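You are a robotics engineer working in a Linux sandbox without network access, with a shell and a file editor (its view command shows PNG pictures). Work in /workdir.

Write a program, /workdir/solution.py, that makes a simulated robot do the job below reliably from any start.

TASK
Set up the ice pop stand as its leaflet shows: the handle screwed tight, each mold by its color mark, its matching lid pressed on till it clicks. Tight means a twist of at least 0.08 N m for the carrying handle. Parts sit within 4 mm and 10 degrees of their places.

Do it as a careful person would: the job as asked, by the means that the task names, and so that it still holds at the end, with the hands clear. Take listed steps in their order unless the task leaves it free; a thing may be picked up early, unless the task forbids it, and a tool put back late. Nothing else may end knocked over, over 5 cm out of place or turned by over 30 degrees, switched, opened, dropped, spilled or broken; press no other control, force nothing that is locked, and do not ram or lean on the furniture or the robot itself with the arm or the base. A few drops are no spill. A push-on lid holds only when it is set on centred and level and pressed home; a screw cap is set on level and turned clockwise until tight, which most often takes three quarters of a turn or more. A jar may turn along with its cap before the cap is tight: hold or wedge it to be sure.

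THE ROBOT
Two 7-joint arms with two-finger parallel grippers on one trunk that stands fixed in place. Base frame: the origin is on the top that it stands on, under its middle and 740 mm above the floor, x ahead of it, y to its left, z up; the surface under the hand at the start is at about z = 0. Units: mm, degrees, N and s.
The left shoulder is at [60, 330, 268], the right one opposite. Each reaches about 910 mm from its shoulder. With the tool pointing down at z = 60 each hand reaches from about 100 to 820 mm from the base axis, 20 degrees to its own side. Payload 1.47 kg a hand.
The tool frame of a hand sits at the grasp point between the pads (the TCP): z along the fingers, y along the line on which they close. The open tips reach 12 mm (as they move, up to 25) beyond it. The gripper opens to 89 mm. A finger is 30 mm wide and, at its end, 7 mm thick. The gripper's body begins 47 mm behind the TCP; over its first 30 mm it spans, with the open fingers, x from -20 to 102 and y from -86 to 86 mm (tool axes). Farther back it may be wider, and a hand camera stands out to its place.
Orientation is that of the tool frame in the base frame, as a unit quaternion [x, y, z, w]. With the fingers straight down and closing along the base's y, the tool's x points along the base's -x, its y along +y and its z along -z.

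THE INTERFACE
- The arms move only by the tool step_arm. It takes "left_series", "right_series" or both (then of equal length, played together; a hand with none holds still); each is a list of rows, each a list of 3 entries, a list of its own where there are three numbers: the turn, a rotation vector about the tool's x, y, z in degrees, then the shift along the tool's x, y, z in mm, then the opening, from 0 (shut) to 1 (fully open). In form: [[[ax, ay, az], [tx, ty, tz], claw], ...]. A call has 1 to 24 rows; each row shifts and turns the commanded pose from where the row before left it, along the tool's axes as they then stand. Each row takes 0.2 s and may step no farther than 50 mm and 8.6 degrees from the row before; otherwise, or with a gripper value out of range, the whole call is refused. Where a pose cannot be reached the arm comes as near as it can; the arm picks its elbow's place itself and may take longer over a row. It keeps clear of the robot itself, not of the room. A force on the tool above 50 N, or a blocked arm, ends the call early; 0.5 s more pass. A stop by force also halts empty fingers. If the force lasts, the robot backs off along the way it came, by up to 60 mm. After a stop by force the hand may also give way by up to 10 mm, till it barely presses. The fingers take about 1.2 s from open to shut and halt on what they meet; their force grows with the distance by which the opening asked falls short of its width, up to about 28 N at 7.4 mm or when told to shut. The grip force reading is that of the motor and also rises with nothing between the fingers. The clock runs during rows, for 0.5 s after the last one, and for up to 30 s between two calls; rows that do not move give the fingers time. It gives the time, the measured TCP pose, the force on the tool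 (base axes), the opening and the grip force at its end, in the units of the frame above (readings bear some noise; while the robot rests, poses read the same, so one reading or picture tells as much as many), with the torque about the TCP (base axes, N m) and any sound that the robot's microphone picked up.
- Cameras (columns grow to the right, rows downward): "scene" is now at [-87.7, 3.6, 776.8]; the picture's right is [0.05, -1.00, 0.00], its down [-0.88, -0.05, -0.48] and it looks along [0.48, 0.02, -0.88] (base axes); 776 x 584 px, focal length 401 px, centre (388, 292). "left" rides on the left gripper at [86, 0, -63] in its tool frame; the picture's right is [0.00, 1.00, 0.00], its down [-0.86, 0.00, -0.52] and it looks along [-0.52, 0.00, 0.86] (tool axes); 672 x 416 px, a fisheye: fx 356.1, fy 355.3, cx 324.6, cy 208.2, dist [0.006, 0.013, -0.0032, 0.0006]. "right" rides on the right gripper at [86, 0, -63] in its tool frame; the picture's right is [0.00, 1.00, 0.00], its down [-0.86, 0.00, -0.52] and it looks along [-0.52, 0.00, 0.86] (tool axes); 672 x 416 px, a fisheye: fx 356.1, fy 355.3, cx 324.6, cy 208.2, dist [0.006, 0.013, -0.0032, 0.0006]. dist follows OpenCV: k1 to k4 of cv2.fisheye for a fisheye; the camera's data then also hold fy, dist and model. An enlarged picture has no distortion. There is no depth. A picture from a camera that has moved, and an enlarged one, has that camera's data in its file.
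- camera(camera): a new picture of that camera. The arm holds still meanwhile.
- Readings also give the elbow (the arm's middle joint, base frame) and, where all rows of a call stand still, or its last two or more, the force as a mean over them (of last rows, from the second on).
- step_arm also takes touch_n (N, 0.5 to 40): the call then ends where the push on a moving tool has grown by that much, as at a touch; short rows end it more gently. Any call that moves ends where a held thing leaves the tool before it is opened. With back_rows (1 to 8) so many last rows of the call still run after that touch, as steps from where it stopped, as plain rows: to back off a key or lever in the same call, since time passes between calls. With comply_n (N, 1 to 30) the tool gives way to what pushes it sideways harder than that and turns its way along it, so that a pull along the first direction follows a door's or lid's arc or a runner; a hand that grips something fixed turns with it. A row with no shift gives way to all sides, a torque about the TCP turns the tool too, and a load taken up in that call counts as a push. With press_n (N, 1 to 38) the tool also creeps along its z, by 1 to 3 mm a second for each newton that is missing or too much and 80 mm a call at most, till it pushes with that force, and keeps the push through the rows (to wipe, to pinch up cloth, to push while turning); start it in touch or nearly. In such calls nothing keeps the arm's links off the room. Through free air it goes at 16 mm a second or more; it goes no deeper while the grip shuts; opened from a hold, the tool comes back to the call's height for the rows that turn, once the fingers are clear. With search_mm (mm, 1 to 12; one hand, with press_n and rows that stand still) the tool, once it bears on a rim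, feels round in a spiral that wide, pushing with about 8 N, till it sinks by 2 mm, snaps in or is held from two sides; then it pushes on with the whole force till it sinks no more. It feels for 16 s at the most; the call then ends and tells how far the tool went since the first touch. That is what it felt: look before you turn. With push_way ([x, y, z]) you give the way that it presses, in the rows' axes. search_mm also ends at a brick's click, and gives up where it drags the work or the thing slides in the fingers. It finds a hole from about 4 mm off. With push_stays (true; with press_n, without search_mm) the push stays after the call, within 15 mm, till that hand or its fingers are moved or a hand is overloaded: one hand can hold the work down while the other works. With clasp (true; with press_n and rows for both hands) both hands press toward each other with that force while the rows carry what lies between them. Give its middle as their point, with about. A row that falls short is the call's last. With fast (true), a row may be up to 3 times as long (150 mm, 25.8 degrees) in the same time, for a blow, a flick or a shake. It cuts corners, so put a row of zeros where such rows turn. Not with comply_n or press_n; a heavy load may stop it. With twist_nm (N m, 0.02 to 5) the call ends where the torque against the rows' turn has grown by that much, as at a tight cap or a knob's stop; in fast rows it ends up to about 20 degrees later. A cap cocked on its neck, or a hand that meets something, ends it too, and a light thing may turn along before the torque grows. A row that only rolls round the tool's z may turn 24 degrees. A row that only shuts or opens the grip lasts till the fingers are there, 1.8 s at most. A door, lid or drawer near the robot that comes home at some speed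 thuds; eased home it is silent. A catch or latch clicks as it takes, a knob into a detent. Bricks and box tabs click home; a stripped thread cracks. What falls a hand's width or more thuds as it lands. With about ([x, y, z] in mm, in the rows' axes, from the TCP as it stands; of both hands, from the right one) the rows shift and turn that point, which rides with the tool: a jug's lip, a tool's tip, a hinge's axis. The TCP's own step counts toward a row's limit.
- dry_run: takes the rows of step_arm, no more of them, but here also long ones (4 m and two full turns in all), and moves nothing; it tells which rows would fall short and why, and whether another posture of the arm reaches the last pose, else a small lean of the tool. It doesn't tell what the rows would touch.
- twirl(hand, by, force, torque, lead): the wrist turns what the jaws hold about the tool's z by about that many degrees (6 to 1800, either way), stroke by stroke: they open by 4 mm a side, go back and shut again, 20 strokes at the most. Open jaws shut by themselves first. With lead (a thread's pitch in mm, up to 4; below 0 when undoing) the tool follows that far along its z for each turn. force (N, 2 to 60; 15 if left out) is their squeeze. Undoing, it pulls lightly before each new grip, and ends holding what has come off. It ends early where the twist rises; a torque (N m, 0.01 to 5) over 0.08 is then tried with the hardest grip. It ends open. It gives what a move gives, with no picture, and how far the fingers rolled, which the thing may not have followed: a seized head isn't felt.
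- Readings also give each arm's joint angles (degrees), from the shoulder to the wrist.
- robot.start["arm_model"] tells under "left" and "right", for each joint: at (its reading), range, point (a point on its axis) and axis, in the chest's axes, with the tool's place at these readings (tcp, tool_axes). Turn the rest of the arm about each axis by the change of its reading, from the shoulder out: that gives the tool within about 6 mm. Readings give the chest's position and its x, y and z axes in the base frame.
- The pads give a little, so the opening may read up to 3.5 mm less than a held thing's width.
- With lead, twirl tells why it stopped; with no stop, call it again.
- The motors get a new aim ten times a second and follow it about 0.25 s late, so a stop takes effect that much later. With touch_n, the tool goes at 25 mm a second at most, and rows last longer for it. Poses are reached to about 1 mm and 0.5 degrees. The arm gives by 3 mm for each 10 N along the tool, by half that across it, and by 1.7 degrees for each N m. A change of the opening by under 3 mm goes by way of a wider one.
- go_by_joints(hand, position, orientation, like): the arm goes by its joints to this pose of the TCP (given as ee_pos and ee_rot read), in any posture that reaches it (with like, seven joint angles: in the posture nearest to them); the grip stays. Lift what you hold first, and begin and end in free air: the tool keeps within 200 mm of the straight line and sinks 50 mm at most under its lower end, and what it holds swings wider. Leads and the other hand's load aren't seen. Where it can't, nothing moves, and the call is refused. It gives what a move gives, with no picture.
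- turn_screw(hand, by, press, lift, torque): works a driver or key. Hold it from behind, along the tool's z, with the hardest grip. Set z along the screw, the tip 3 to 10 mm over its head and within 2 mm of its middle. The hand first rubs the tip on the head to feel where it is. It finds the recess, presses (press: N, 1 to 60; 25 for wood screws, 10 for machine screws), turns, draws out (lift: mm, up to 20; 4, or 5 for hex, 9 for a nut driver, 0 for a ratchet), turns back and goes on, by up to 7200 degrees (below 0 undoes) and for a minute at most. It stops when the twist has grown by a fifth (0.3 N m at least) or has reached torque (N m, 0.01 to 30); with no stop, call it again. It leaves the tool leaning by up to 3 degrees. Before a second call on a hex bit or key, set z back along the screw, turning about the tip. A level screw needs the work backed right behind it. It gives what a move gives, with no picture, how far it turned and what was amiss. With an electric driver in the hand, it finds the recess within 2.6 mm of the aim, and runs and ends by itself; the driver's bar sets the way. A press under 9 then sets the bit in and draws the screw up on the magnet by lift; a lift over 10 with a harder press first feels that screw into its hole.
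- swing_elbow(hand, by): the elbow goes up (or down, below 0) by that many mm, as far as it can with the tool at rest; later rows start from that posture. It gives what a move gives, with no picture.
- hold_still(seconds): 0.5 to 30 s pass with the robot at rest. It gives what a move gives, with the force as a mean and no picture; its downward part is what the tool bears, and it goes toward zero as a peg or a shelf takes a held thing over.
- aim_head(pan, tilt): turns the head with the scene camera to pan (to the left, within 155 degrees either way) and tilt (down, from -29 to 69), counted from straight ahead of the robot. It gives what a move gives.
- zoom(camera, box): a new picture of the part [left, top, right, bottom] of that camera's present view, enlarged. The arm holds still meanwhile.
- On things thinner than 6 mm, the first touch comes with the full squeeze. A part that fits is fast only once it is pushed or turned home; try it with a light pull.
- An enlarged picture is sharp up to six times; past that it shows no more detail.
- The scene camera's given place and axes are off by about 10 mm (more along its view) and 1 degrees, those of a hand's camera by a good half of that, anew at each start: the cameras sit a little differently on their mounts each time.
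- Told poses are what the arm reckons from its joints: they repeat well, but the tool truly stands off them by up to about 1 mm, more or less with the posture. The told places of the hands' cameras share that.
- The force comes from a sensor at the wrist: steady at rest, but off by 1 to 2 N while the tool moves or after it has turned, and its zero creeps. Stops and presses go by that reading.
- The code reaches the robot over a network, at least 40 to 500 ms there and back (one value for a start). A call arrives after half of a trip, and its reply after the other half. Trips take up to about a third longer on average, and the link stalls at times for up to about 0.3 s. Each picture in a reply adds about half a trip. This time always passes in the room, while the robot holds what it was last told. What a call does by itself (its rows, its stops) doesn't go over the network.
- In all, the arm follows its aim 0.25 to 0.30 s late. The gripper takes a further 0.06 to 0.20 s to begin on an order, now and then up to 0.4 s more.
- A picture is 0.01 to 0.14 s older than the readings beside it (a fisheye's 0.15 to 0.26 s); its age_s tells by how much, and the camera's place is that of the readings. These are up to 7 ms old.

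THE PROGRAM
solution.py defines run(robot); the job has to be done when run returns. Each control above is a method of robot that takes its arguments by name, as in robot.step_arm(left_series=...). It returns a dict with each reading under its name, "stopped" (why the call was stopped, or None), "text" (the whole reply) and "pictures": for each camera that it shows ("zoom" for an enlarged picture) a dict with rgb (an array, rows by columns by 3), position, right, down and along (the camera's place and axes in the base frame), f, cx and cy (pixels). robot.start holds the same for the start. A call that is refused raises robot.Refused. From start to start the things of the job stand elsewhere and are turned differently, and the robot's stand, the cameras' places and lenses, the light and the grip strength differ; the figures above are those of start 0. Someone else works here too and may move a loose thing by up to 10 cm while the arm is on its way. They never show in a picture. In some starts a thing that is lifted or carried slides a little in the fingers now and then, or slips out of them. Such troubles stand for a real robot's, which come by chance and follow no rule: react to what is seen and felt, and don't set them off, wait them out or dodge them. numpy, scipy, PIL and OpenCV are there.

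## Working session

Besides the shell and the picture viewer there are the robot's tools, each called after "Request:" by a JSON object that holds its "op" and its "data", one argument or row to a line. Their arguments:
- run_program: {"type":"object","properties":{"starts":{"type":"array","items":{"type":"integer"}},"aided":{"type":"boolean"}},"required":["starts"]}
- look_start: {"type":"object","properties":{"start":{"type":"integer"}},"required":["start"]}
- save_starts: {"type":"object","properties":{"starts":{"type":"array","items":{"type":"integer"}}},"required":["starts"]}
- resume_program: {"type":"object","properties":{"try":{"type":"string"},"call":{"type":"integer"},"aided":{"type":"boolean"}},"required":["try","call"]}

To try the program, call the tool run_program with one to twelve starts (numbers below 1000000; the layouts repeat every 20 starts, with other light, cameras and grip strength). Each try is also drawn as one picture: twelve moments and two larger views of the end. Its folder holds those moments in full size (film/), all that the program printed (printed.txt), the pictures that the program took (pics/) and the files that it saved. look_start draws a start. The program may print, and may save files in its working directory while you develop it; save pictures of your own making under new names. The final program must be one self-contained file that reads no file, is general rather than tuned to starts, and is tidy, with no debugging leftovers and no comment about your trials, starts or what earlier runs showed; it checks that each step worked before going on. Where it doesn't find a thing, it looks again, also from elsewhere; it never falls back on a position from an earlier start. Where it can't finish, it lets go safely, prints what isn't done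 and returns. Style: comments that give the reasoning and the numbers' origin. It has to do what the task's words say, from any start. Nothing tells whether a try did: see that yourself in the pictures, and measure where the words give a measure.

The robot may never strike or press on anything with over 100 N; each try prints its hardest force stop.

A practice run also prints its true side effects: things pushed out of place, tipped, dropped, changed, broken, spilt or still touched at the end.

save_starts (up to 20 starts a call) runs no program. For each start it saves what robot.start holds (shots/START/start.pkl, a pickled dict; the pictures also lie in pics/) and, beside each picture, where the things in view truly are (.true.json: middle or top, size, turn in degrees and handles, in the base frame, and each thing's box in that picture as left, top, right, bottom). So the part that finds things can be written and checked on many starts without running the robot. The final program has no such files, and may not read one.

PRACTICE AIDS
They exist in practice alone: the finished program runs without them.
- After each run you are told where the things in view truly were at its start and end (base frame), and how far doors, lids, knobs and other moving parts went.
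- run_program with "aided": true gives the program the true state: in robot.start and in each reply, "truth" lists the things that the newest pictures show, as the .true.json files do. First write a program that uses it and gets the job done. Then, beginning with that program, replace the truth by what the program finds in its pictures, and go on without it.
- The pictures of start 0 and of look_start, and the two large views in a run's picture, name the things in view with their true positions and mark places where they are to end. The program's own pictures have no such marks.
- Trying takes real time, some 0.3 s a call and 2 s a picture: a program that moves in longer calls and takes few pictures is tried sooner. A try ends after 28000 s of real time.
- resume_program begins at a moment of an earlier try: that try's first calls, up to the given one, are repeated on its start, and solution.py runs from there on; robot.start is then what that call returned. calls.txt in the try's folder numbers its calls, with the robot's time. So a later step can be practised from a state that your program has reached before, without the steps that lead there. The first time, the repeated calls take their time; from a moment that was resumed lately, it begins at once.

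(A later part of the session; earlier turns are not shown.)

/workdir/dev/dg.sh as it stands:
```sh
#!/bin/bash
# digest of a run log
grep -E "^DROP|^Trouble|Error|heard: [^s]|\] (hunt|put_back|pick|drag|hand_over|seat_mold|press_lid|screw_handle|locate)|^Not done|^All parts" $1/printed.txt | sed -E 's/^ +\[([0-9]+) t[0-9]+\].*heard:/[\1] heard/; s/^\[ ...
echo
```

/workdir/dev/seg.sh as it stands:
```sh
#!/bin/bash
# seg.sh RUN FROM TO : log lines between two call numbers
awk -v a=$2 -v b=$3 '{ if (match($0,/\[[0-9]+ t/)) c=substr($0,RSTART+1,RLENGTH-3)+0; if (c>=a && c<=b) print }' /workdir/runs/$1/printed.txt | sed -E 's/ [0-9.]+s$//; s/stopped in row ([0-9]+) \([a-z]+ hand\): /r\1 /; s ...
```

Request:
{"op": "run_program", "data": {
  "starts": [110,115,118,122],
  "aided": true
}}

```text
start 110: the program ran to its end; ended at 1761 s after 748 calls; force stops 0; side effects: none; picture: runs/021_start110/film.png
truly, at the start (base frame, mm): pop stand middle [303.0, -7.0, 25.0], turned -90.0 degrees; pop mold middle [249.0, 191.0, 21.0], turned -85.0 degrees; pop mold middle [374.0, 201.0, 21.0], turned -85.0 degrees; pop mold middle [302.0, 281.0, 21.0], turned -85.0 degrees; pop mold middle [417.0, 291.0, 21.0], turned -85.0 degrees; pop mold middle [286.0, -170.0, 21.0], turned -90.0 degrees; pop mold middle [371.0, -256.0, 21.0], turned -90.0 degrees; stick lid middle [410.0, 83.0, 71.0], turned -90.0 degrees; stick lid middle [410.0, 7.0, 71.0], turned -90.0 degrees; stick lid middle [410.0, -69.0, 71.0], turned -90.0 degrees; stick lid middle [478.0, 83.0, 71.0], turned -90.0 degrees; stick lid middle [478.0, 7.0, 71.0], turned -90.0 degrees; stick lid middle [478.0, -69.0, 71.0], turned -90.0 degrees; carrying handle middle [445.0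, -224.0, 82.0], turned -74.0 degrees; handle board middle [374.0, -213.0, 16.0], turned -90.0 degrees; lid rack middle [449.0, 7.0, 40.0], turned -90.0 degrees
truly, at the end (base frame, mm): pop stand middle [303.0, -7.0, 25.0], turned -90.0 degrees; pop mold middle [270.0, -73.0, 50.0], turned -90.0 degrees; pop mold middle [336.0, -74.0, 50.0], turned 89.0 degrees; pop mold middle [272.0, 60.0, 50.0], turned -89.0 degrees; pop mold middle [336.0, -8.0, 50.0], turned -90.0 degrees; pop mold middle [270.0, -8.0, 50.0], turned 88.0 degrees; pop mold middle [336.0, 60.0, 50.0], turned -89.0 degrees; stick lid middle [272.0, 60.0, 83.0], turned -89.0 degrees; stick lid middle [336.0, 60.0, 83.0], turned -88.0 degrees; stick lid middle [270.0, -8.0, 83.0], turned 89.0 degrees; stick lid middle [336.0, -74.0, 83.0], turned -91.0 degrees; stick lid middle [270.0, -73.0, 83.0], turned 91.0 degrees; stick lid middle [336.0, -8.0, 83.0], turned 90.0 degrees; carrying handle middle [303.0, -7.0, 109.0], turned 66.0 degrees; mold board middle [333.0, 241.0, 16.0], turned -85.0 degrees; handle board middle [374.0, -213.0, 16.0], turned -90.0 degrees
84(s1) s0.25 [267.4  54.4  90.1] h0 err[-3.  62.5 -1.9] tilt 2/0 0.1s
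   fit419 lid green v184(s1) s0.97 [227.4 196.1  33. ] h177 err[ 2.4  0.6 -2.1] tilt 70/71 0.0s
[709 t1680] locate green lid  
   fit420 lid green v187(l3) s0.93 [225.4 195.7  34.7] h179 err[ 0.4  0.2 -0.2] tilt 71/71 0.6s
   fit421 lid green v187(l3) s0.94 [225.5 195.6  34.8] h176 err[ 0.4  0.1 -0.2] tilt 71/71 1.8s
   fit422 lid green v187(l3) s0.26 [228.8 198.6  31.5] h179 err[ 3.9 20.1  2.5] tilt 110/71 0.3s
[716 t1694] fetch green lid
[716 t1694] pick green lid left side 
   fit423 lid green v188(l1) s0.95 [226.1 196.   34.5] h176 err[ 1.   0.5 -0.5] tilt 71/71 0.3s
   fit424 lid green v189(l1) s0.93 [226.  196.1  34.2] h176 err[ 1.   0.6 -0.8] tilt 71/71 0.2s
[724 t1712] hand_over left
   fit425 lid green v191(r2) s0.86 [328.3 245.  147.3] h0 err[-0.4 -0.5  0.6] tilt 32/32 0.4s
[738 t1740] press_lid right 
   fit426 stand any v192(r1) s1.00 [303.3  -6.4  36.9] h0 err[ 0.3  0.6 -0.6] tilt 0/0 0.2s
   fit427 lid green v192(r1) s0.96 [266.5  58.1 208.4] h-1 err[ 0.5  0.1 -0.6] tilt 1/1 0.2s
   fit428 mold green v192(r1) s0.91 [271.8  59.8  92.3] h1 err[-0.2  0.8 -0.2] tilt 0/0 0.0s
   [741 t1750] step_arm right [269.4  60.1 130. ] F[-0.5  0.2  0.5] w22.0 stopped in row 22 (right hand): TOUCH heard: snap
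   fit429 lid green v193(r1) s0.85 [272.7  60.2  91.7] h1 err[ 1.   0.2 -0.2] tilt 2/0 0.1s
[744 t1754] inspect
[744 t1754] look_round
   fit430 rack any v194(s1) s0.81 [302.3  -8.   36.8] h-0  0.5s
   fit431 handle None v195(s1) s0.97 [302.5  -7.   36.7] h-0 err[-0.8 -1.  -0.8] tilt 1/0 0.0s
   fit432 lid yellow v195(s1) s0.71 [334.5 -73.9  92.3] h-0 err[-1.4  0.2  0.3] tilt 1/0 0.2s
   fit433 lid yellow v195(s1) s0.75 [334.5 -74.4  92.2] h0 err[-1.3 -0.4  0.2] tilt 1/0 0.2s
   fit434 lid blue v195(s1) s0.74 [335.6  -8.8  92.4] h-0 err[-0.4 -0.8  0.4] tilt 0/0 0.2s
   fit435 lid blue v195(s1) s0.78 [335.6  -8.8  92.4] h-0 err[-0.4 -0.8  0.4] tilt 0/0 0.2s
   fit436 lid pink v195(s1) s0.69 [335.6  58.2  92.2] h1 err[-0.3 -1.8  0.2] tilt 1/0 0.2s
   fit437 lid pink v195(s1) s0.67 [335.6  58.2  92.2] h1 err[-0.3 -1.8  0.2] tilt 1/0 0.2s
   fit438 lid purple v195(s1) s0.81 [269.2 -73.1  91.6] h0 err[-0.6 -0.1 -0.4] tilt 1/0 0.2s
   fit439 lid black v195(s1) s0.82 [270.1  -8.1  91.9] h-2 err[ 0.3 -0.1 -0.1] tilt 1/0 0.2s
   fit440 lid green v195(s1) s0.81 [271.9  58.9  92.4] h1 err[ 0.1 -1.   0.4] tilt 1/0 0.2s
All parts are fitted.
END calls 748 views 196 t 1760 cpu 253 real 2472 rss 313

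start 115: the program ran to its end; ended at 2089 s after 703 calls; force stops 15, the hardest at 70 N; side effects: none; picture: runs/021_start115/film.png
truly, at the start (base frame, mm): pop stand middle [203.0, -57.0, 25.0], turned -90.0 degrees; pop mold middle [164.0, 151.0, 21.0], turned -89.0 degrees; pop mold middle [289.0, 152.0, 21.0], turned -89.0 degrees; pop mold middle [222.0, 238.0, 21.0], turned -89.0 degrees; pop mold middle [337.0, 239.0, 21.0], turned -89.0 degrees; pop mold middle [186.0, -220.0, 21.0], turned -90.0 degrees; pop mold middle [271.0, -306.0, 21.0], turned -90.0 degrees; stick lid middle [310.0, 33.0, 71.0], turned -90.0 degrees; stick lid middle [310.0, -43.0, 71.0], turned -90.0 degrees; stick lid middle [310.0, -119.0, 71.0], turned -90.0 degrees; stick lid middle [378.0, 33.0, 71.0], turned -90.0 degrees; stick lid middle [378.0, -43.0, 71.0], turned -90.0 degrees; stick lid middle [378.0, -119.0, 71.0], turned -90.0 degrees; carrying handle middle [319.0, -227.0, 82.0], turned 58.0 degrees; ice pop leaflet middle [520.0, -57.0, 133.0], turned -90.0 degrees; handle board middle [274.0, -263.0, 16.0], turned -90.0 degrees
truly, at the end (base frame, mm): pop stand middle [203.0, -57.0, 25.0], turned -90.0 degrees; pop mold middle [171.0, -123.0, 50.0], turned -89.0 degrees; pop mold middle [236.0, -124.0, 50.0], turned 90.0 degrees; pop mold middle [171.0, 8.0, 50.0], turned -88.0 degrees; pop mold middle [235.0, -56.0, 50.0], turned 91.0 degrees; pop mold middle [170.0, -58.0, 50.0], turned -90.0 degrees; pop mold middle [340.0, -252.0, 35.0], turned 166.0 degrees; stick lid middle [171.0, 8.0, 83.0], turned 91.0 degrees; stick lid middle [310.0, -43.0, 71.0], turned -90.0 degrees; stick lid middle [170.0, -58.0, 83.0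], turned 91.0 degrees; stick lid middle [236.0, -124.0, 83.0], turned -89.0 degrees; stick lid middle [171.0, -122.0, 83.0], turned -89.0 degrees; stick lid middle [235.0, -56.0, 83.0], turned 92.0 degrees; carrying handle middle [306.0, -237.0, 22.0], turned 169.0 degrees; handle board middle [274.0, -263.0, 16.0], turned -90.0 degrees; mold board middle [251.0, 195.0, 16.0], turned -89.0 degrees
  stops so far: 15, the hardest at 70 N
   [691 t2057] step_arm left [299.9 157.7 215.7] F[ 0.3 -0.3 -0.2] w22.1  stops so far: 15, the hardest at 70 N
   [692 t2063] step_arm left [300.1 157.6 215.7] F[-0.3 -0.1  0.3] w22.1  stops so far: 15, the hardest at 70 N
   [693 t2065] step_arm left [163.4   7.6 246.1] F[ 0.3 -0.2 -0.1] w22.1  stops so far: 15, the hardest at 70 N
[693 t2065] press_lid left 
   fit517 stand any v188(l1) s0.99 [203.9 -57.4  36.8] h0 err[ 0.9 -0.4 -0.7] tilt 0/0 0.1s
   fit518 lid green v188(l1) s0.96 [166.4   8.1 209.8] h-179 err[ 1.5  0.1 -1.2] tilt 1/1 0.1s
   fit519 mold green v188(l1) s0.92 [171.3   8.5  92.4] h2 err[ 0.2 -0.5 -0.1] tilt 0/0 0.0s
   [695 t2071] step_arm left [169.9   8.2 158.6] F[-0.3 -0.1  0. ] w22.1  stops so far: 15, the hardest at 70 N
   [696 t2076] step_arm left [169.9   8.1 127.4] F[0.9 0.1 0.8] w22.1 stopped in row 22 (left hand): TOUCH heard: snap | stops so far: 15, the hardest at 70 N
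   [697 t2078] step_arm left [168.8   9.  127.3] F[0.2 0.1 0.1] w28.8  stops so far: 15, the hardest at 70 N
   [698 t2080] step_arm left [162.5   7.9 197.1] F[ 0.2 -0.5  0.1] w28.8  stops so far: 15, the hardest at 70 N
   fit520 lid green v189(l1) s0.85 [171.5   8.   91.2] h2 err[ 0.7 -0.1 -0.8] tilt 2/0 0.1s
[699 t2080] inspect
[699 t2080] look_round
   [700 t2085] step_arm left [399.5 421.  319. ] F[-0.1  0.1 -0.6] w28.8  stops so far: 15, the hardest at 70 N
   [701 t2087] go_by_joints left [399.9 419.8 319.9] F[-0.2  0.1 -0.2] w28.8  stops so far: 15, the hardest at 70 N
   fit521 rack any v190(s1) s0.78 [202.9 -56.8  36.6] h1  0.3s
   fit522 rack pink v190(s1) s0.74 [341.9 -42.1  78.2] h1  0.1s
   fit523 lid pink v190(s1) s0.82 [309.9 -43.   78.1] h1 err[-0.1 -0.  -1.9] tilt 0/0 0.0s
   fit524 lid yellow v191(s1) s0.71 [ 235.8 -122.7   91.7] h1 err[-0.1  1.3 -0.3] tilt 1/0 0.1s
   fit525 lid yellow v191(s1) s0.92 [ 236.6 -122.8   91.2] h1 err[ 0.8  1.2 -0.8] tilt 1/0 0.1s
   fit526 lid blue v191(s1) s0.67 [234.6 -55.7  91.5] h2 err[-0.2  0.4 -0.5] tilt 1/0 0.1s
   fit527 lid blue v191(s1) s0.66 [234.  -55.6  92.1] h2 err[-0.8  0.4  0.1] tilt 1/0 0.1s
   fit528 lid purple v191(s1) s0.81 [ 171. -122.   92.] h2 err[0.  0.1 0. ] tilt 1/0 0.1s
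   fit529 lid black v191(s1) s0.89 [170.2 -57.9  91.3] h2 err[ 0.3  0.1 -0.7] tilt 1/0 0.1s
   fit530 lid green v191(s1) s0.85 [170.    7.9  92. ] h2 err[-0.9 -0.1 -0. ] tilt 1/0 0.1s
Not done: handle, pink mold, pink lid
END calls 703 views 192 t 2087 cpu 486 real 2871 rss 432

start 118: the program ran to its end; ended at 1729 s after 752 calls; force stops 0; side effects: none; picture: runs/021_start118/film.png
truly, at the start (base frame, mm): pop stand middle [303.0, -7.0, 25.0], turned -90.0 degrees; pop mold middle [267.0, 193.0, 21.0], turned -89.0 degrees; pop mold middle [392.0, 195.0, 21.0], turned -89.0 degrees; pop mold middle [325.0, 280.0, 21.0], turned -89.0 degrees; pop mold middle [440.0, 281.0, 21.0], turned -89.0 degrees; pop mold middle [280.0, -185.0, 21.0], turned -88.0 degrees; pop mold middle [368.0, -268.0, 21.0], turned -88.0 degrees; stick lid middle [410.0, 83.0, 71.0], turned -90.0 degrees; stick lid middle [410.0, 7.0, 71.0], turned -90.0 degrees; stick lid middle [410.0, -69.0, 71.0], turned -90.0 degrees; stick lid middle [478.0, 83.0, 71.0], turned -90.0 degrees; stick lid middle [478.0, 7.0, 71.0], turned -90.0 degrees; stick lid middle [478.0, -69.0, 71.0], turned -90.0 degrees; carrying handle middle [452.0, -224.0, 82.0], turned -113.0 degrees; handle board middle [369.0, -225.0, 16.0], turned -88.0 degrees; mold board middle [353.0, 237.0, 16.0], turned -89.0 degrees
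truly, at the end (base frame, mm): pop stand middle [303.0, -7.0, 25.0], turned -90.0 degrees; pop mold middle [272.0, -72.0, 50.0], turned -90.0 degrees; pop mold middle [336.0, -72.0, 50.0], turned 90.0 degrees; pop mold middle [270.0, 59.0, 50.0], turned -88.0 degrees; pop mold middle [336.0, -7.0, 50.0], turned 91.0 degrees; pop mold middle [270.0, -7.0, 50.0], turned -90.0 degrees; pop mold middle [336.0, 58.0, 50.0], turned 91.0 degrees; stick lid middle [270.0, 59.0, 83.0], turned -89.0 degrees; stick lid middle [336.0, 58.0, 83.0], turned -89.0 degrees; stick lid middle [270.0, -7.0, 83.0], turned 90.0 degrees; stick lid middle [336.0, -72.0, 83.0], turned 90.0 degrees; stick lid middle [272.0, -72.0, 83.0], turned 90.0 degrees; stick lid middle [336.0, -7.0, 83.0], turned 91.0 degrees; carrying handle middle [303.0, -7.0, 109.0], turned 30.0 degrees; mold board middle [354.0, 237.0, 16.0], turned -89.0 degrees; handle board middle [369.0, -224.0, 16.0], turned -88.0 degrees
 36. ] h-45 err[ 21.3 -21.6  10.3] tilt 105/104 0.0s
   fit504 lid green v190(s1) s0.19 [279.1 188.5  35. ] h-150 err[-13.7 -14.8   3.8] tilt 69/104 0.0s
[717 t1651] locate green lid  
   fit505 lid green v193(l3) s0.91 [304.5 190.4  25.5] h-37 err[ 0.6 -0.3 -0.2] tilt 105/104 0.6s
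   fit506 lid green v193(l3) s0.92 [304.5 190.4  25.5] h-37 err[ 0.6 -0.3 -0.2] tilt 105/104 2.1s
   fit507 lid green v193(l3) s0.28 [299.8 186.2  26.4] h-34 err[  9.7 -15.1  -4. ] tilt 74/104 0.4s
[724 t1667] fetch green lid
[724 t1667] pick green lid left side 
   fit508 lid green v194(l1) s1.00 [304.1 190.4  25.3] h-38 err[ 0.2 -0.3 -0.4] tilt 105/104 0.2s
   fit509 lid green v195(l1) s1.00 [304.  190.2  25.1] h-38 err[ 0.1 -0.4 -0.6] tilt 105/104 0.2s
[732 t1686] hand_over left
   fit510 lid green v197(r2) s0.81 [329.9 252.9 197.7] h-90 err[-0.1 -0.3 -0.1] tilt 49/50 0.3s
[743 t1710] press_lid right 
   fit511 stand any v198(r1) s1.00 [303.4  -7.3  36.8] h-0 err[ 0.4 -0.3 -0.7] tilt 0/0 0.2s
   fit512 lid green v198(r1) s0.94 [267.   58.9 208.7] h-1 err[ 1.  -0.2 -0.3] tilt 1/1 0.2s
   fit513 mold green v198(r1) s0.93 [271.8  58.   92.1] h1 err[ 0.9  0.  -0.4] tilt 0/0 0.0s
   [746 t1720] step_arm right [269.6  58.9 129.6] F[ 0.2 -0.2  0.8] w22.1 stopped in row 22 (right hand): TOUCH heard: snap
   fit514 lid green v199(r1) s0.85 [271.2  59.3  91.6] h1 err[ 1.4  0.4 -0.4] tilt 2/0 0.2s
[749 t1723] inspect
[749 t1723] look_round
   fit515 rack any v200(s1) s0.81 [301.6  -7.   36.7] h-1  0.6s
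   fit516 handle None v201(s1) s0.92 [301.5  -7.3  36.7] h-1 err[-1.5 -0.  -0.8] tilt 0/0 0.0s
   fit517 lid yellow v201(s1) s0.71 [335.2 -72.2  92.4] h-0 err[-0.6 -0.3  0.4] tilt 1/0 0.2s
   fit518 lid yellow v201(s1) s0.79 [335.1 -72.2  92.4] h3 err[-0.7 -0.2  0.4] tilt 1/0 0.2s
   fit519 lid blue v201(s1) s0.68 [334.7  -7.2  92.6] h0 err[-1.3 -0.2  0.6] tilt 0/0 0.2s
   fit520 lid blue v201(s1) s0.72 [335.9  -7.2  92.1] h3 err[-0.1 -0.2  0.1] tilt 0/0 0.2s
   fit521 lid pink v201(s1) s0.73 [335.   57.5  91.7] h1 err[-0.8 -0.5 -0.3] tilt 1/0 0.2s
   fit522 lid pink v201(s1) s0.73 [335.   57.5  91.7] h1 err[-0.8 -0.5 -0.3] tilt 1/0 0.2s
   fit523 lid purple v201(s1) s0.81 [270.4 -71.6  92.7] h-0 err[-1.4  0.4  0.7] tilt 1/0 0.2s
   fit524 lid black v201(s1) s0.81 [269.3  -7.4  91.6] h0 err[-0.5 -0.4 -0.4] tilt 1/0 0.2s
   fit525 lid green v201(s1) s0.83 [269.6  59.2  91.5] h1 err[-0.2  0.1 -0.5] tilt 1/0 0.2s
All parts are fitted.
END calls 752 views 202 t 1728 cpu 257 real 2456 rss 326

start 122: the program ran to its end; ended at 1565 s after 617 calls; force stops 0; side effects: none; picture: runs/021_start122/film.png
truly, at the start (base frame, mm): pop stand middle [303.0, 43.0, 25.0], turned -90.0 degrees; pop mold middle [286.0, 234.0, 21.0], turned -90.0 degrees; pop mold middle [411.0, 234.0, 21.0], turned -90.0 degrees; pop mold middle [346.0, 320.0, 21.0], turned -90.0 degrees; pop mold middle [461.0, 320.0, 21.0], turned -90.0 degrees; pop mold middle [286.0, -120.0, 21.0], turned -90.0 degrees; pop mold middle [371.0, -206.0, 21.0], turned -90.0 degrees; stick lid middle [410.0, 133.0, 71.0], turned -90.0 degrees; stick lid middle [410.0, 57.0, 71.0], turned -90.0 degrees; stick lid middle [410.0, -19.0, 71.0], turned -90.0 degrees; stick lid middle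 [478.0, 133.0, 71.0], turned -90.0 degrees; stick lid middle [478.0, 57.0, 71.0], turned -90.0 degrees; stick lid middle [478.0, -19.0, 71.0], turned -90.0 degrees; carrying handle middle [474.0, -166.0, 82.0], turned 36.0 degrees; handle board middle [374.0, -163.0, 16.0], turned -90.0 degrees; mold board middle [374.0, 277.0, 16.0], turned -90.0 degrees
truly, at the end (base frame, mm): pop stand middle [303.0, 43.0, 25.0], turned -90.0 degrees; pop mold middle [202.0, 265.0, 17.0], turned -91.0 degrees; pop mold middle [336.0, -23.0, 50.0], turned 90.0 degrees; pop mold middle [271.0, 109.0, 50.0], turned -88.0 degrees; pop mold middle [336.0, 43.0, 50.0], turned 91.0 degrees; pop mold middle [272.0, 41.0, 50.0], turned -90.0 degrees; pop mold middle [336.0, 109.0, 50.0], turned 91.0 degrees; stick lid middle [271.0, 109.0, 83.0], turned 91.0 degrees; stick lid middle [336.0, 109.0, 83.0], turned -89.0 degrees; stick lid middle [272.0, 41.0, 83.0], turned 90.0 degrees; stick lid middle [336.0, -23.0, 83.0], turned 91.0 degrees; stick lid middle [478.0, 57.0, 71.0], turned -90.0 degrees; stick lid middle [336.0, 43.0, 83.0], turned 91.0 degrees; carrying handle middle [303.0, 43.0, 109.0], turned 56.0 degrees; mold board middle [374.0, 277.0, 16.0], turned -90.0 degrees; handle board middle [374.0, -163.0, 16.0], turned -90.0 degrees
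 36.8] h-0 err[ 1.5 -0.6 -0.7] tilt 0/0 0.1s
   fit411 lid black v146(l1) s0.78 [269.1  42.7 208.9] h180 err[ 1.2 -0.2 -0.1] tilt 1/1 0.1s
   fit412 mold black v146(l1) s0.86 [273.5  42.3  92.4] h-0 err[ 1.5 -0.8 -0.1] tilt 0/0 0.0s
   [593 t1515] step_arm left [271.4  41.3 129.6] F[-0.1  0.9  0.1] w22.0 stopped in row 22 (left hand): TOUCH heard: snap
   fit413 lid black v147(l1) s0.86 [273.5  41.3  91.5] h0 err[ 1.7  0.3 -0.5] tilt 2/0 0.1s
[596 t1518] fetch green lid
[596 t1518] pick green lid left end 
   fit414 lid green v148(l1) s1.00 [409.8 132.8  78.2] h0 err[-0.2 -0.1 -1.8] tilt 0/0 0.2s
   fit415 lid green v149(l1) s1.00 [409.3 132.8  78.5] h0 err[-0.6 -0.2 -1.5] tilt 0/0 0.2s
[608 t1546] press_lid left 
   fit416 stand any v150(l1) s0.99 [304.2  42.8  36.9] h0 err[ 1.2 -0.2 -0.6] tilt 0/0 0.1s
   fit417 lid green v150(l1) s0.88 [267.1 109.3 209.9] h179 err[ 2.1  0.2 -1.1] tilt 0/0 0.1s
   fit418 mold green v150(l1) s0.93 [272.7 108.1  92.3] h1 err[ 0.7  0.1 -0.2] tilt 0/0 0.0s
   [611 t1556] step_arm left [271.6 107.6 127.4] F[0.  0.2 1. ] w22.0 stopped in row 22 (left hand): TOUCH heard: snap
   fit419 lid green v151(l1) s0.85 [272.8 108.6  91.7] h1 err[ 2.1 -0.4 -0.3] tilt 2/0 0.1s
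[614 t1559] inspect
[614 t1559] look_round
   fit420 rack any v152(s1) s0.82 [303.   41.4  36.7] h0  0.3s
   fit421 rack purple v152(s1) s0.66 [440.8  56.6  78.5] h-0  0.1s
   fit422 mold purple v152(s1) s0.89 [244.1 262.6  25. ] h179 err[ 0.3 -1.9  0.4] tilt 80/80 0.0s
   fit423 lid purple v152(s1) s0.68 [476.3  56.9  78.7] h-0 err[-1.7 -0.1 -1.3] tilt 0/0 0.0s
   fit424 lid purple v152(s1) s0.68 [476.3  56.9  78.7] h-0 err[-1.7 -0.1 -1.3] tilt 0/0 0.1s
   fit425 handle None v153(s1) s1.00 [303.   42.1  36.6] h0 err[-0.  -1.4 -0.9] tilt 0/0 0.0s
   fit426 lid yellow v153(s1) s0.75 [335.2 -23.3  92.2] h1 err[-0.7 -0.3  0.2] tilt 1/0 0.1s
   fit427 lid blue v153(s1) s0.74 [335.3  42.1  92.3] h1 err[-0.7 -0.9  0.3] tilt 0/0 0.1s
   fit428 lid blue v153(s1) s0.74 [335.3  42.1  92.3] h1 err[-0.7 -0.9  0.3] tilt 0/0 0.1s
   fit429 lid pink v153(s1) s0.74 [335.4 107.3  91.8] h1 err[-0.5 -1.7 -0.2] tilt 1/0 0.1s
   fit430 lid pink v153(s1) s0.74 [335.4 107.3  91.8] h1 err[-0.5 -1.7 -0.2] tilt 1/0 0.1s
   fit431 lid black v153(s1) s0.80 [272.   40.4  92. ] h-0 err[ 0.1 -0.6 -0. ] tilt 1/0 0.1s
   fit432 lid green v153(s1) s0.82 [271.5 106.9  92.2] h1 err[ 0.6 -2.   0.2] tilt 1/0 0.1s
Not done: purple mold, purple lid
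END calls 617 views 154 t 1564 cpu 238 real 2124 rss 326
```

```bash
cd /workdir && for s in 110 115 118 122; do echo "== $s"; bash dev/dg.sh runs/021_start$s | cut -c1-260; done
```

```text
== 110
32:pick handle right end; 
DROP handle from [ 377.2 -223.7  185.2]
   [48] heard thud; 
!! the handle slipped out of the right hand.
   55:hunt handle; 56:locate handle; 63:pick handle right end; 80:screw_handle right; 94:pick yellow mold left side; 104:hand_over left; 
DROP yellow mold from [290.3 204.8 313.4]
   [116] heard thud; 
!! the yellow mold slipped out of the right hand.
   121:hunt yellow mold; 122:locate yellow mold; 129:pick yellow mold left side; 137:hand_over left; 149:seat_mold right; 159:pick blue mold left side; 168:hand_over left; 
DROP blue mold from [397.2 275.3 123.9]
   [170] heard thud; 
!! the blue mold slipped out of the left hand.
   175:hunt blue mold; 176:locate blue mold; 183:pick blue mold left side; 191:hand_over left; 203:seat_mold right; 213:pick pink mold right side; 221:hand_over right; 
DROP pink mold from [335.5 -14.9 305.9]
   [235] heard thud; 
!! the pink mold slipped out of the left hand.
   240:hunt pink mold; 241:locate pink mold; 249:pick pink mold left rough; 258:put_back left; 
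!! the pink mold had to be moved into the open first.
   265:hunt pink mold; 266:locate pink mold; 273:pick pink mold left side; 281:hand_over left; 292:seat_mold right; 302:pick purple mold left side; 312:hand_over left; 
DROP purple mold from [342.5 197.7 246. ]
   [325] heard thud; 
!! the purple mold slipped out of the right hand.
   330:hunt purple mold; 331:locate purple mold; 338:pick purple mold left side; 346:hand_over left; 359:seat_mold right; 369:pick black mold right side; 377:hand_over right; 
DROP black mold from [ 337.6 -190.2  197.7]
   [389] heard thud; 
!! the black mold slipped out of the left hand.
   394:hunt black mold; 395:locate black mold; 402:pick black mold right side; 410:hand_over right; 423:seat_mold left; 433:pick green mold left side; 441:hand_over left; 454:seat_mold right; 464:pick yellow lid left end; 
DROP yellow lid from [343.8 204.  182.8]
   [477] heard thud; 
!! the yellow lid slipped out of the left hand.
   483:hunt yellow lid; 484:locate yellow lid; 491:pick yellow lid left side; 499:hand_over left; 510:press_lid right; 516:pick blue lid right end; 527:press_lid right; 533:pick pink lid left end; 544:press_lid left; 550:pick purple lid left end; 
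DROP purple lid from [407.8 -20.  246.5]
   [560] heard thud; 
!! the purple lid slipped out of the left hand.
   566:hunt purple lid; 567:locate purple lid; 577:pick purple lid right rough; 
!! the purple lid slipped out of the right hand.
   589:hunt purple lid; 590:locate purple lid; 597:pick purple lid right rough; 605:put_back right; 
!! the purple lid had to be moved into the open first.
   612:hunt purple lid; 613:locate purple lid; 620:pick purple lid right side; 629:hand_over right; 642:press_lid left; 648:pick black lid right end; 661:press_lid right; 667:pick green lid left end; 
DROP green lid from [398.7 109.6 175.2]
!! the green lid slipped out of the left hand.
   684:hunt green lid; 685:locate green lid; 692:pick green lid left rough; 700:put_back left; 
!! the green lid had to be moved into the open first.
   708:hunt green lid; 709:locate green lid; 716:pick green lid left side; 724:hand_over left; 738:press_lid right; All parts are fitted.; 

== 115
30:pick handle right end; 
DROP handle from [ 261.3 -142.9  188.8]
!! the handle slipped out of the right hand.
   53:hunt handle; 54:locate handle; 62:pick handle right rough; 70:put_back right; 
!! the handle had to be moved into the open first.
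   81:hunt handle; 82:locate handle; 91:locate handle; 100:locate handle; 113:locate handle; 125:locate handle; 139:locate handle; 145:locate handle; 151:locate handle; 163:locate handle; 170:locate handle; 176:locate handle; 189:locate handle; 192:locate hand
!! the handle is not quite where it was.
   233:pick handle right rough; 
!! the handle is not quite where it was.
   240:pick handle right rough; 
!! the handle is not quite where it was.
   245:pick handle right rough; 
!! the handle is not quite where it was.
   248:pick yellow mold left side; 257:hand_over left; 268:seat_mold right; 278:pick blue mold left side; 287:hand_over left; 300:seat_mold right; 
!! the blue mold stuck on its way into the slot.
   316:seat_mold right; 326:pick pink mold right side; 
!! the fingers did not get the pink mold up.
   338:pick pink mold right side; 
!! the fingers did not get the pink mold up.
   350:pick pink mold right rough; 
!! the fingers did not get the pink mold up.
   359:drag pink mold right; 
!! the pink mold had to be moved into the open first.
   369:hunt pink mold; 370:locate pink mold; 377:pick pink mold right rough; 385:put_back right; 
!! the pink mold had to be moved into the open first.
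   391:hunt pink mold; 392:locate pink mold; 399:pick pink mold right side; 407:hand_over right; 
DROP pink mold from [ 339.4 -252.2  184.2]
!! the pink mold slipped out of the right hand.
   413:pick purple mold left side; 422:hand_over left; 436:seat_mold right; 446:pick black mold right side; 454:hand_over right; 469:seat_mold left; 479:pick green mold left side; 487:hand_over left; 
DROP green mold from [303.1 196.9 197.6]
   [500] heard thud | stops so far: 15, the hardest at 70 N; 
!! the green mold slipped out of the right hand.
   506:hunt green mold; 507:locate green mold; 514:pick green mold left side; 522:hand_over left; 537:seat_mold right; 547:pick yellow lid left end; 
DROP yellow lid from [300.8 156.3 183.8]
   [560] heard thud | stops so far: 15, the hardest at 70 N; 
!! the yellow lid slipped out of the left hand.
   566:hunt yellow lid; 567:locate yellow lid; 574:pick yellow lid left side; 582:hand_over left; 593:press_lid right; 599:pick blue lid right end; 609:press_lid right; 615:pick purple lid right end; 624:press_lid right; 630:pick black lid right end; 
DROP black lid from [ 307.5 -155.2  176.6]
   [640] heard thud | stops so far: 15, the hardest at 70 N; 
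!! the black lid slipped out of the right hand.
   647:hunt black lid; 648:locate black lid; 655:pick black lid right side; 663:hand_over right; 676:press_lid left; 682:pick green lid left end; 693:press_lid left; Not done: handle, pink mold, pink lid; 

== 118
32:pick handle right end; 
DROP handle from [ 416.2 -223.9  185.4]
   [48] heard thud; 
!! the handle slipped out of the right hand.
   55:hunt handle; 56:locate handle; 63:pick handle right end; 80:screw_handle right; 98:pick yellow mold left side; 
DROP yellow mold from [392.5 193.4  93.1]
!! the yellow mold slipped out of the left hand.
   114:hunt yellow mold; 115:locate yellow mold; 122:pick yellow mold left side; 
!! the yellow mold slipped out of the left hand.
   134:hunt yellow mold; 135:locate yellow mold; 142:pick yellow mold left rough; 
!! the yellow mold slipped out of the left hand.
   155:hunt yellow mold; 156:locate yellow mold; 163:drag yellow mold left; 
!! the yellow mold had to be moved into the open first.
   170:hunt yellow mold; 171:locate yellow mold; 178:pick yellow mold left side; 186:hand_over left; 199:seat_mold right; 209:pick blue mold left side; 218:hand_over left; 
DROP blue mold from [324.8  58.1 237.2]
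   [230] heard thud; 
!! the blue mold slipped out of the right hand.
   236:hunt blue mold; 237:locate blue mold; 245:pick blue mold left rough; 254:put_back left; 
!! the blue mold had to be moved into the open first.
   262:hunt blue mold; 263:locate blue mold; 268:pick blue mold right side; 
!! the right arm fell short: None.
   273:pick blue mold right side; 
!! the right arm fell short: None.
   277:pick blue mold right side; 285:hand_over right; 297:seat_mold left; 307:pick pink mold right side; 
!! the pink mold is no longer there.
   316:hunt pink mold; 317:locate pink mold; 324:pick pink mold right side; 332:hand_over right; 
DROP pink mold from [321.5 -50.8 307.1]
!! the pink mold slipped out of the left hand.
   350:hunt pink mold; 351:locate pink mold; 358:pick pink mold right side; 366:hand_over right; 379:seat_mold left; 389:pick purple mold left side; 397:hand_over left; 410:seat_mold right; 420:pick black mold right side; 428:hand_over right; 440:seat_mold lef
DROP green mold from [289.1 208.6 199.3]
   [463] heard thud; 
!! the green mold slipped out of the left hand.
   469:hunt green mold; 470:locate green mold; 477:pick green mold left side; 486:hand_over left; 498:seat_mold right; 509:pick yellow lid left end; 522:press_lid left; 528:pick blue lid right end; 
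DROP blue lid from [ 398.7 -142.9  178.6]
   [540] heard thud; 
!! the blue lid slipped out of the right hand.
   546:hunt blue lid; 547:locate blue lid; 555:pick blue lid right side; 563:hand_over right; 575:press_lid left; 581:pick pink lid left end; 
DROP pink lid from [409.1   4.8 154.4]
!! the pink lid slipped out of the left hand.
   596:hunt pink lid; 597:locate pink lid; 604:pick pink lid left end; 613:press_lid left; 619:pick purple lid left end; 
!! the purple lid is not quite where it was.
   624:pick purple lid left end; 635:press_lid left; 641:pick black lid right end; 
DROP black lid from [ 335.5 -190.8  183. ]
   [654] heard thud; 
!! the black lid slipped out of the right hand.
   661:hunt black lid; 662:locate black lid; 671:pick black lid right side; 679:hand_over right; 692:press_lid left; 698:pick green lid left end; 
DROP green lid from [386.1 113.1 175. ]
!! the green lid slipped out of the left hand.
   716:hunt green lid; 717:locate green lid; 724:pick green lid left side; 732:hand_over left; 743:press_lid right; All parts are fitted.; 

== 122
32:pick handle right end; 
DROP handle from [ 342.5 -165.3  185.5]
!! the handle slipped out of the right hand.
   57:hunt handle; 58:locate handle; 65:pick handle right end; 80:screw_handle right; 94:pick yellow mold left side; 104:hand_over left; 116:seat_mold right; 126:pick blue mold left side; 136:hand_over left; 
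DROP blue mold from [296.2 233.7 247.8]
!! the blue mold slipped out of the right hand.
   153:hunt blue mold; 154:locate blue mold; 161:pick blue mold left rough; 170:put_back left; 
!! the blue mold had to be moved into the open first.
   184:hunt blue mold; 185:locate blue mold; 194:pick blue mold left side; 202:hand_over left; 213:seat_mold right; 223:pick pink mold right side; 231:hand_over right; 
DROP pink mold from [ 333.4 -168.4  191.4]
   [244] heard thud; 
!! the pink mold slipped out of the left hand.
   249:hunt pink mold; 250:locate pink mold; 257:pick pink mold right side; 265:hand_over right; 277:seat_mold left; 287:pick purple mold left side; 295:hand_over left; 
DROP purple mold from [304.1 251.4 176.3]
   [297] heard thud; 
!! the purple mold slipped out of the left hand.
   303:hunt purple mold; 304:locate purple mold; 311:pick purple mold left side; 
!! the left arm fell short: None.
   318:pick purple mold left side; 
!! the left arm fell short: None.
   325:pick purple mold left side; 
!! the left arm fell short: None.
   332:pick purple mold left side; 
!! the left arm fell short: None.
   339:pick purple mold left side; 
!! the left arm fell short: None.
   342:pick black mold right side; 353:hand_over right; 
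DROP black mold from [ 337.1 -179.3  197.9]
   [366] heard thud; 
!! the black mold slipped out of the left hand.
   371:hunt black mold; 372:locate black mold; 379:locate black mold; 385:pick black mold right side; 393:hand_over right; 407:seat_mold left; 
!! the black mold stuck on its way into the slot.
   424:seat_mold left; 434:pick green mold left side; 444:hand_over left; 458:seat_mold right; 468:pick yellow lid left end; 481:press_lid left; 487:pick blue lid right end; 
DROP blue lid from [478.9 -18.8 172.6]
!! the blue lid slipped out of the right hand.
   503:hunt blue lid; 504:locate blue lid; 511:pick blue lid right end; 522:press_lid right; 528:pick pink lid left end; 538:press_lid left; 544:pick black lid right end; 
DROP black lid from [ 357.2 -112.3  180.5]
   [555] heard thud; 
!! the black lid slipped out of the right hand.
   561:hunt black lid; 562:locate black lid; 569:pick black lid right side; 577:hand_over right; 590:press_lid left; 596:pick green lid left end; 608:press_lid left; Not done: purple mold, purple lid; 
```

```bash
cd /workdir && bash dev/seg.sh 021_start115 44 100 | cut -c1-200 | head -70
```

```text
[50 t142] look_round
 fit34 rack any v15(s1) s0.97 [203. -57. 37.2] h0 
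 fit35 rack any v15(s1) s0.73 [340.7 -41.8 79.9] h0 
 fit36 mold yellow v15(s1) s0.87 [243.3 149.6 22.3] h2 err[-3.2 -0.6 0.3] tilt 89/89
 fit37 mold blue v15(s1) s0.65 [291.9 239. 21.3] h3 err[-2.7 2.3 -0.7] tilt 89/89
 fit38 mold blue v15(s1) s0.71 [291.9 237. 21.3] h-0 err[-2.7 -2.1 -0.7] tilt 89/89
 fit39 mold pink v15(s1) s0.77 [ 229.6 -303.1 22.5] h0 err[1.1 3.2 0.5] tilt 89/89
 fit40 mold purple v15(s1) s0.86 [119.8 148.3 22.2] h1 err[-1.7 -1.7 0.2] tilt 89/89
 fit41 mold black v15(s1) s1.00 [ 144.8 -218.5 22.5] h0 err[1.3 1.6 0.5] tilt 89/89
 fit42 mold green v15(s1) s0.84 [177.5 234.1 22.5] h2 err[-2.1 -2.7 0.5] tilt 89/89
 fit43 lid yellow v15(s1) s0.85 [375.7 33.5 79.3] h0 err[-2.3 0.4 -0.7] tilt 0/0
 fit44 lid blue v15(s1) s0.70 [ 376.1 -116.9 79.5] h0 err[-1.9 2.1 -0.5] tilt 0/0
 fit45 lid blue v15(s1) s0.72 [ 376.7 -117. 79.6] h3 err[-1.3 2.1 -0.4] tilt 0/0
 fit46 lid pink v15(s1) s0.80 [308.8 -42.7 79.6] h1 err[-1.1 0.3 -0.4] tilt 0/0
 fit47 lid purple v15(s1) s0.90 [375.7 -41.6 79.5] h0 err[-2.3 1.4 -0.5] tilt 0/0
 fit48 lid black v15(s1) s0.70 [ 309.1 -117.8 79.6] h0 err[-0.9 1.2 -0.4] tilt 0/0
 fit49 lid black v15(s1) s0.72 [ 309. -117.8 79.6] h0 err[-0.9 1.2 -0.4] tilt 0/0
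 fit50 lid green v15(s1) s0.88 [308. 33.3 79.5] h0 err[-2. 0.3 -0.5] tilt 0/0
[53 t150] hunt handle
 fit51 handle None v16(s1) s0.49 [200.1 -55.5 36.6] h0 err[-78.7 84.1 21.1] tilt 1/80
 fit52 handle None v16(s1) s0.38 [ 318.9 -227.2 9.6] h2 err[ 38.3 -86. -5.9] tilt 0/80
 fit53 handle None v16(s1) s0.74 [ 207.8 -145. 88.8] h1 err[-0.7 -2.7 5. ] tilt 87/80
 fit54 handle None v16(s1) s0.31 [ 350.4 -148.4 44.7] h176 err[ -0.8 -2.7 -37.9] tilt 86/80
 fit55 handle None v16(s1) s0.03 [ 379.5 -156.4 18. ] h176 err[ 28.3 -10.5 -65.4] tilt 87/80
 fit56 handle None v16(s1) s0.52 [ 313. -155. 45.2] h176 err[-38.2 -9.4 -36.7] tilt 86/80
 fit57 handle None v16(s1) s0.02 [ 286.1 -146.4 17.9] h-1 err[ 77.5 -6.6 -64.2] tilt 86/80
 fit58 handle None v16(s1) s0.02 [227.7 377.7 17.4] h92 err[-55. 589.8 -63. ] tilt 85/80
[54 t150] locate handle 
 fit59 handle None v19(r3) s0.68 [ 208.8 -147. 83.2] h3 err[-0.2 -2.1 4.2] tilt 84/80
 fit60 handle None v19(r3) s0.86 [ 209.8 -141.8 75.7] h2 err[0.2 0.1 0.8] tilt 80/80
 fit61 handle None v19(r3) s0.49 [ 351.1 -140.8 100.9] h1 err[0.8 0.3 0.9] tilt 101/80
[62 t176] fetch handle
[62 t176] pick handle right rough 
 fit62 handle None v20(r1) s0.98 [ 210.1 -141.3 75.4] h2 err[0.5 0.6 0.6] tilt 80/80
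 fit63 handle None v21(r1) s0.99 [ 210.6 -141.4 75.3] h2 err[1. 0.5 0.5] tilt 80/80
[70 t201] put_back right
 [72 t209] step_arm right [ 300.1 -225. 49.5] F[ 0.3 0.2 -0.8] w11.5 r16 TOUCH 
 [73 t212] step_arm right [ 299.7 -224.4 47.3] F[-0.3 -0.2 -0.5] w11.5 r9 TOUCH 
 [74 t215] step_arm right [ 300. -223.1 45.1] F[ 0. 0.1 -0.5] w11.5 r8 TOUCH 
 [75 t217] step_arm right [ 301. -227.1 44.1] F[-0.2 0. 0.7] w11.5 r9 TOUCH 
 [76 t220] step_arm right [ 299.7 -220.3 44.3] F[ 0.2 -0.5 0.3] w11.5 r9 TOUCH 
 [77 t223] step_arm right [ 299.6 -230.1 44. ] F[-0.1 0.2 0.2] w11.5 r10 TOUCH 
Trouble: the handle had to be moved into the open first.
[79 t227] look_round
 fit64 rack any v22(s1) s0.96 [202.8 -56.9 37.1] h0 
 fit65 rack any v22(s1) s0.73 [341. -41.7 79.7] h0 
 fit66 mold yellow v22(s1) s0.87 [243.4 150.2 22.3] h2 err[-3.1 -0.4 0.3] tilt 89/89
 fit67 mold blue v22(s1) s0.65 [291.9 238.9 21.3] h3 err[-2.7 2.1 -0.7] tilt 89/89
 fit68 mold blue v22(s1) s0.69 [291.8 236.9 21.3] h0 err[-2.7 -2. -0.7] tilt 89/89
 fit69 mold pink v22(s1) s0.75 [ 229.7 -303.1 22.5] h0 err[1.2 3.2 0.5] tilt 89/89
 fit70 mold purple v22(s1) s0.83 [119.8 148.2 22.2] h1 err[-1.7 -1.7 0.2] tilt 89/89
 fit71 mold black v22(s1) s1.00 [ 144.8 -218.5 22.5] h0 err[1.3 1.6 0.5] tilt 89/89
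 fit72 mold green v22(s1) s0.86 [177.5 234.2 22.5] h2 err[-2.1 -2.7 0.5] tilt 89/89
 fit73 lid yellow v22(s1) s0.80 [375.8 33.7 79.2] h0 err[-2.2 0.6 -0.8] tilt 0/0
 fit74 lid blue v22(s1) s0.80 [ 376.5 -116.9 79.4] h1 err[-1.5 2.1 -0.6] tilt 0/0
 fit75 lid pink v22(s1) s0.78 [309.1 -42.7 79.5] h1 err[-0.8 0.3 -0.5] tilt 0/0
 fit76 lid purple v22(s1) s0.90 [375.7 -41.5 79.4] h0 err[-2.2 1.4 -0.6] tilt 0/0
 fit77 lid black v22(s1) s0.93 [ 310. -116. 79.5] h-0 err[-0.9 1. -0.5] tilt 0/0
 fit78 lid green v22(s1) s0.90 [308. 33.4 79.4] h0 err[-1.9 0.4 -0.6] tilt 0/0
[81 t231] hunt handle
 fit79 handle None v23(s1) s0.40 [200.2 -55.2 36.1] h1 err[-97.9 157.5 49.6] tilt 1/54
 fit80 handle None v23(s1) s0.53 [ 303.4 -262.7 26. ] h92 err[ 1.8 19.9 -15.5] tilt 77/54
 fit81 handle None v23(s1) s0.09 [ 226.1 -337.7 17.3] h-95 err[ -79.3 -195.8 -35.9] tilt 86/54
 fit82 handle None v23(s1) s0.63 [ 280.6 -299.1 19.3] h67 err[ 9. -20.6 -30.7] tilt 84/54
 fit83 handle None v23(s1) s0.36 [236.1 -96.6 18.2] h-41 err[ -8.9 69.9 -34.7] tilt 86/54
 fit84 handle None v23(s1) s0.02 [ 221.9 -366.6 17.2] h-95 err[ -83.1 -224.6 -34.8] tilt 85/54
 fit85 handle None v23(s1) s0.20 [ 218.2 -466.1 18.6] h89 err[ -79.7 -181.9 -32.8] tilt 85/54
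 fit86 handle None v23(s1) s0.49 [ 269.3 -156.9 9.1] h-0 err[-29.6 59. 22.5] tilt 2/54
[82 t231] locate handle 
 fit87 handle None v26(r3) s0.29 [235.3 -96.9 18.9] h-40 err[ -9.4 69.8 -34.2] tilt 86/54
```

```bash
cd /workdir && grep -n "force\|stops so far" runs/021_start115/printed.txt | awk -F'stops so far: ' '{n=$2+0; if (n!=p) print; p=n}' | cut -c1-260 | head -20
```

```text
147:   [117 t377] step_arm right [ 571.4 -427.7  204.1] F[-1.3  1.7 -1.5] w88.8 stopped in row 6 (right hand): the force on the tool passed its limit at 70 N (the readings are from after the stop) stops so far: 1, the hardest at 70 N
148:   [118 t378] step_arm right [ 573.9 -423.6  203.6] F[ 0.5  0.6 -1.5] w88.1 stopped in row 4 (right hand): the force on the tool passed its limit at 66 N (the readings are from after the stop) stops so far: 2, the hardest at 70 N
149:   [119 t380] step_arm right [ 572.1 -417.1  203.6] F[-1.   0.2 -0.3] w88.8 stopped in row 4 (right hand): the force on the tool passed its limit at 50 N (the readings are from after the stop) stops so far: 3, the hardest at 70 N
150:   [120 t383] step_arm right [ 560.5 -444.9  203.3] F[ 0.1 -0.2  0.3] w88.8 stopped in row 11 (right hand): the force on the tool passed its limit at 54 N (the readings are from after the stop) stops so far: 4, the hardest at 70 N
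151:   [121 t384] step_arm right [ 562.9 -450.1  204.2] F[-0.3 -0.5  0.6] w88.8 stopped in row 2 (right hand): the force on the tool passed its limit at 54 N (the readings are from after the stop) stops so far: 5, the hardest at 70 N
152:   [122 t386] step_arm right [ 563.7 -449.2  200.3] F[-4.7  0.1 -0.7] w88.8 stopped in row 3 (right hand): the force on the tool passed its limit at 55 N (the readings are from after the stop) stops so far: 6, the hardest at 70 N
155:   [125 t397] step_arm right [ 588.6 -469.6  219.4] F[-0.2 -0.5 -0.3] w88.8 stopped in row 6 (right hand): the force on the tool passed its limit at 50 N (the readings are from after the stop) stops so far: 7, the hardest at 70 N
160:   [130 t408] step_arm left [564.1 411.5 209.3] F[-1.1  0.6 -0.6] w88.8 stopped in row 6 (left hand): the force on the tool passed its limit at 50 N (the readings are from after the stop) stops so far: 8, the hardest at 70 N
161:   [131 t410] step_arm left [566.5 402.9 209.6] F[-0.9  0.   0. ] w88.8 stopped in row 4 (left hand): the force on the tool passed its limit at 50 N (the readings are from after the stop) stops so far: 9, the hardest at 70 N
162:   [132 t411] step_arm left [567.6 401.7 210.3] F[-3.8  0.   1.1] w88.8 stopped in row 3 (left hand): the force on the tool passed its limit at 50 N (the readings are from after the stop) stops so far: 10, the hardest at 70 N
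163:   [133 t414] step_arm left [552.  422.5 204.8] F[-0.8  0.6 -0.8] w88.8 stopped in row 12 (left hand): the force on the tool passed its limit at 52 N (the readings are from after the stop) stops so far: 11, the hardest at 70 N
164:   [134 t416] step_arm left [560.8 424.3 202.7] F[ 2.4 -1.6 -1.5] w88.8 stopped in row 3 (left hand): the force on the tool passed its limit at 70 N (the readings are from after the stop) stops so far: 12, the hardest at 70 N
165:   [135 t417] step_arm left [557.1 424.  200. ] F[-0.8 -3.2 -0.7] w88.8 stopped in row 3 (left hand): the force on the tool passed its limit at 54 N (the readings are from after the stop) stops so far: 13, the hardest at 70 N
326:   [224 t845] step_arm right [ 564.1 -292.5  351.4] F[-1.2 -0.5  0.7] w88.8 stopped in row 13 (right hand): the force on the tool passed its limit at 50 N (the readings are from after the stop) stops so far: 14, the hardest at 70 N
327:   [225 t846] step_arm right [ 574.  -295.1  334.9] F[-0.4 -0.1  0. ] w88.8 stopped in row 3 (right hand): the force on the tool passed its limit at 50 N (the readings are from after the stop) stops so far: 15, the hardest at 70 N
```

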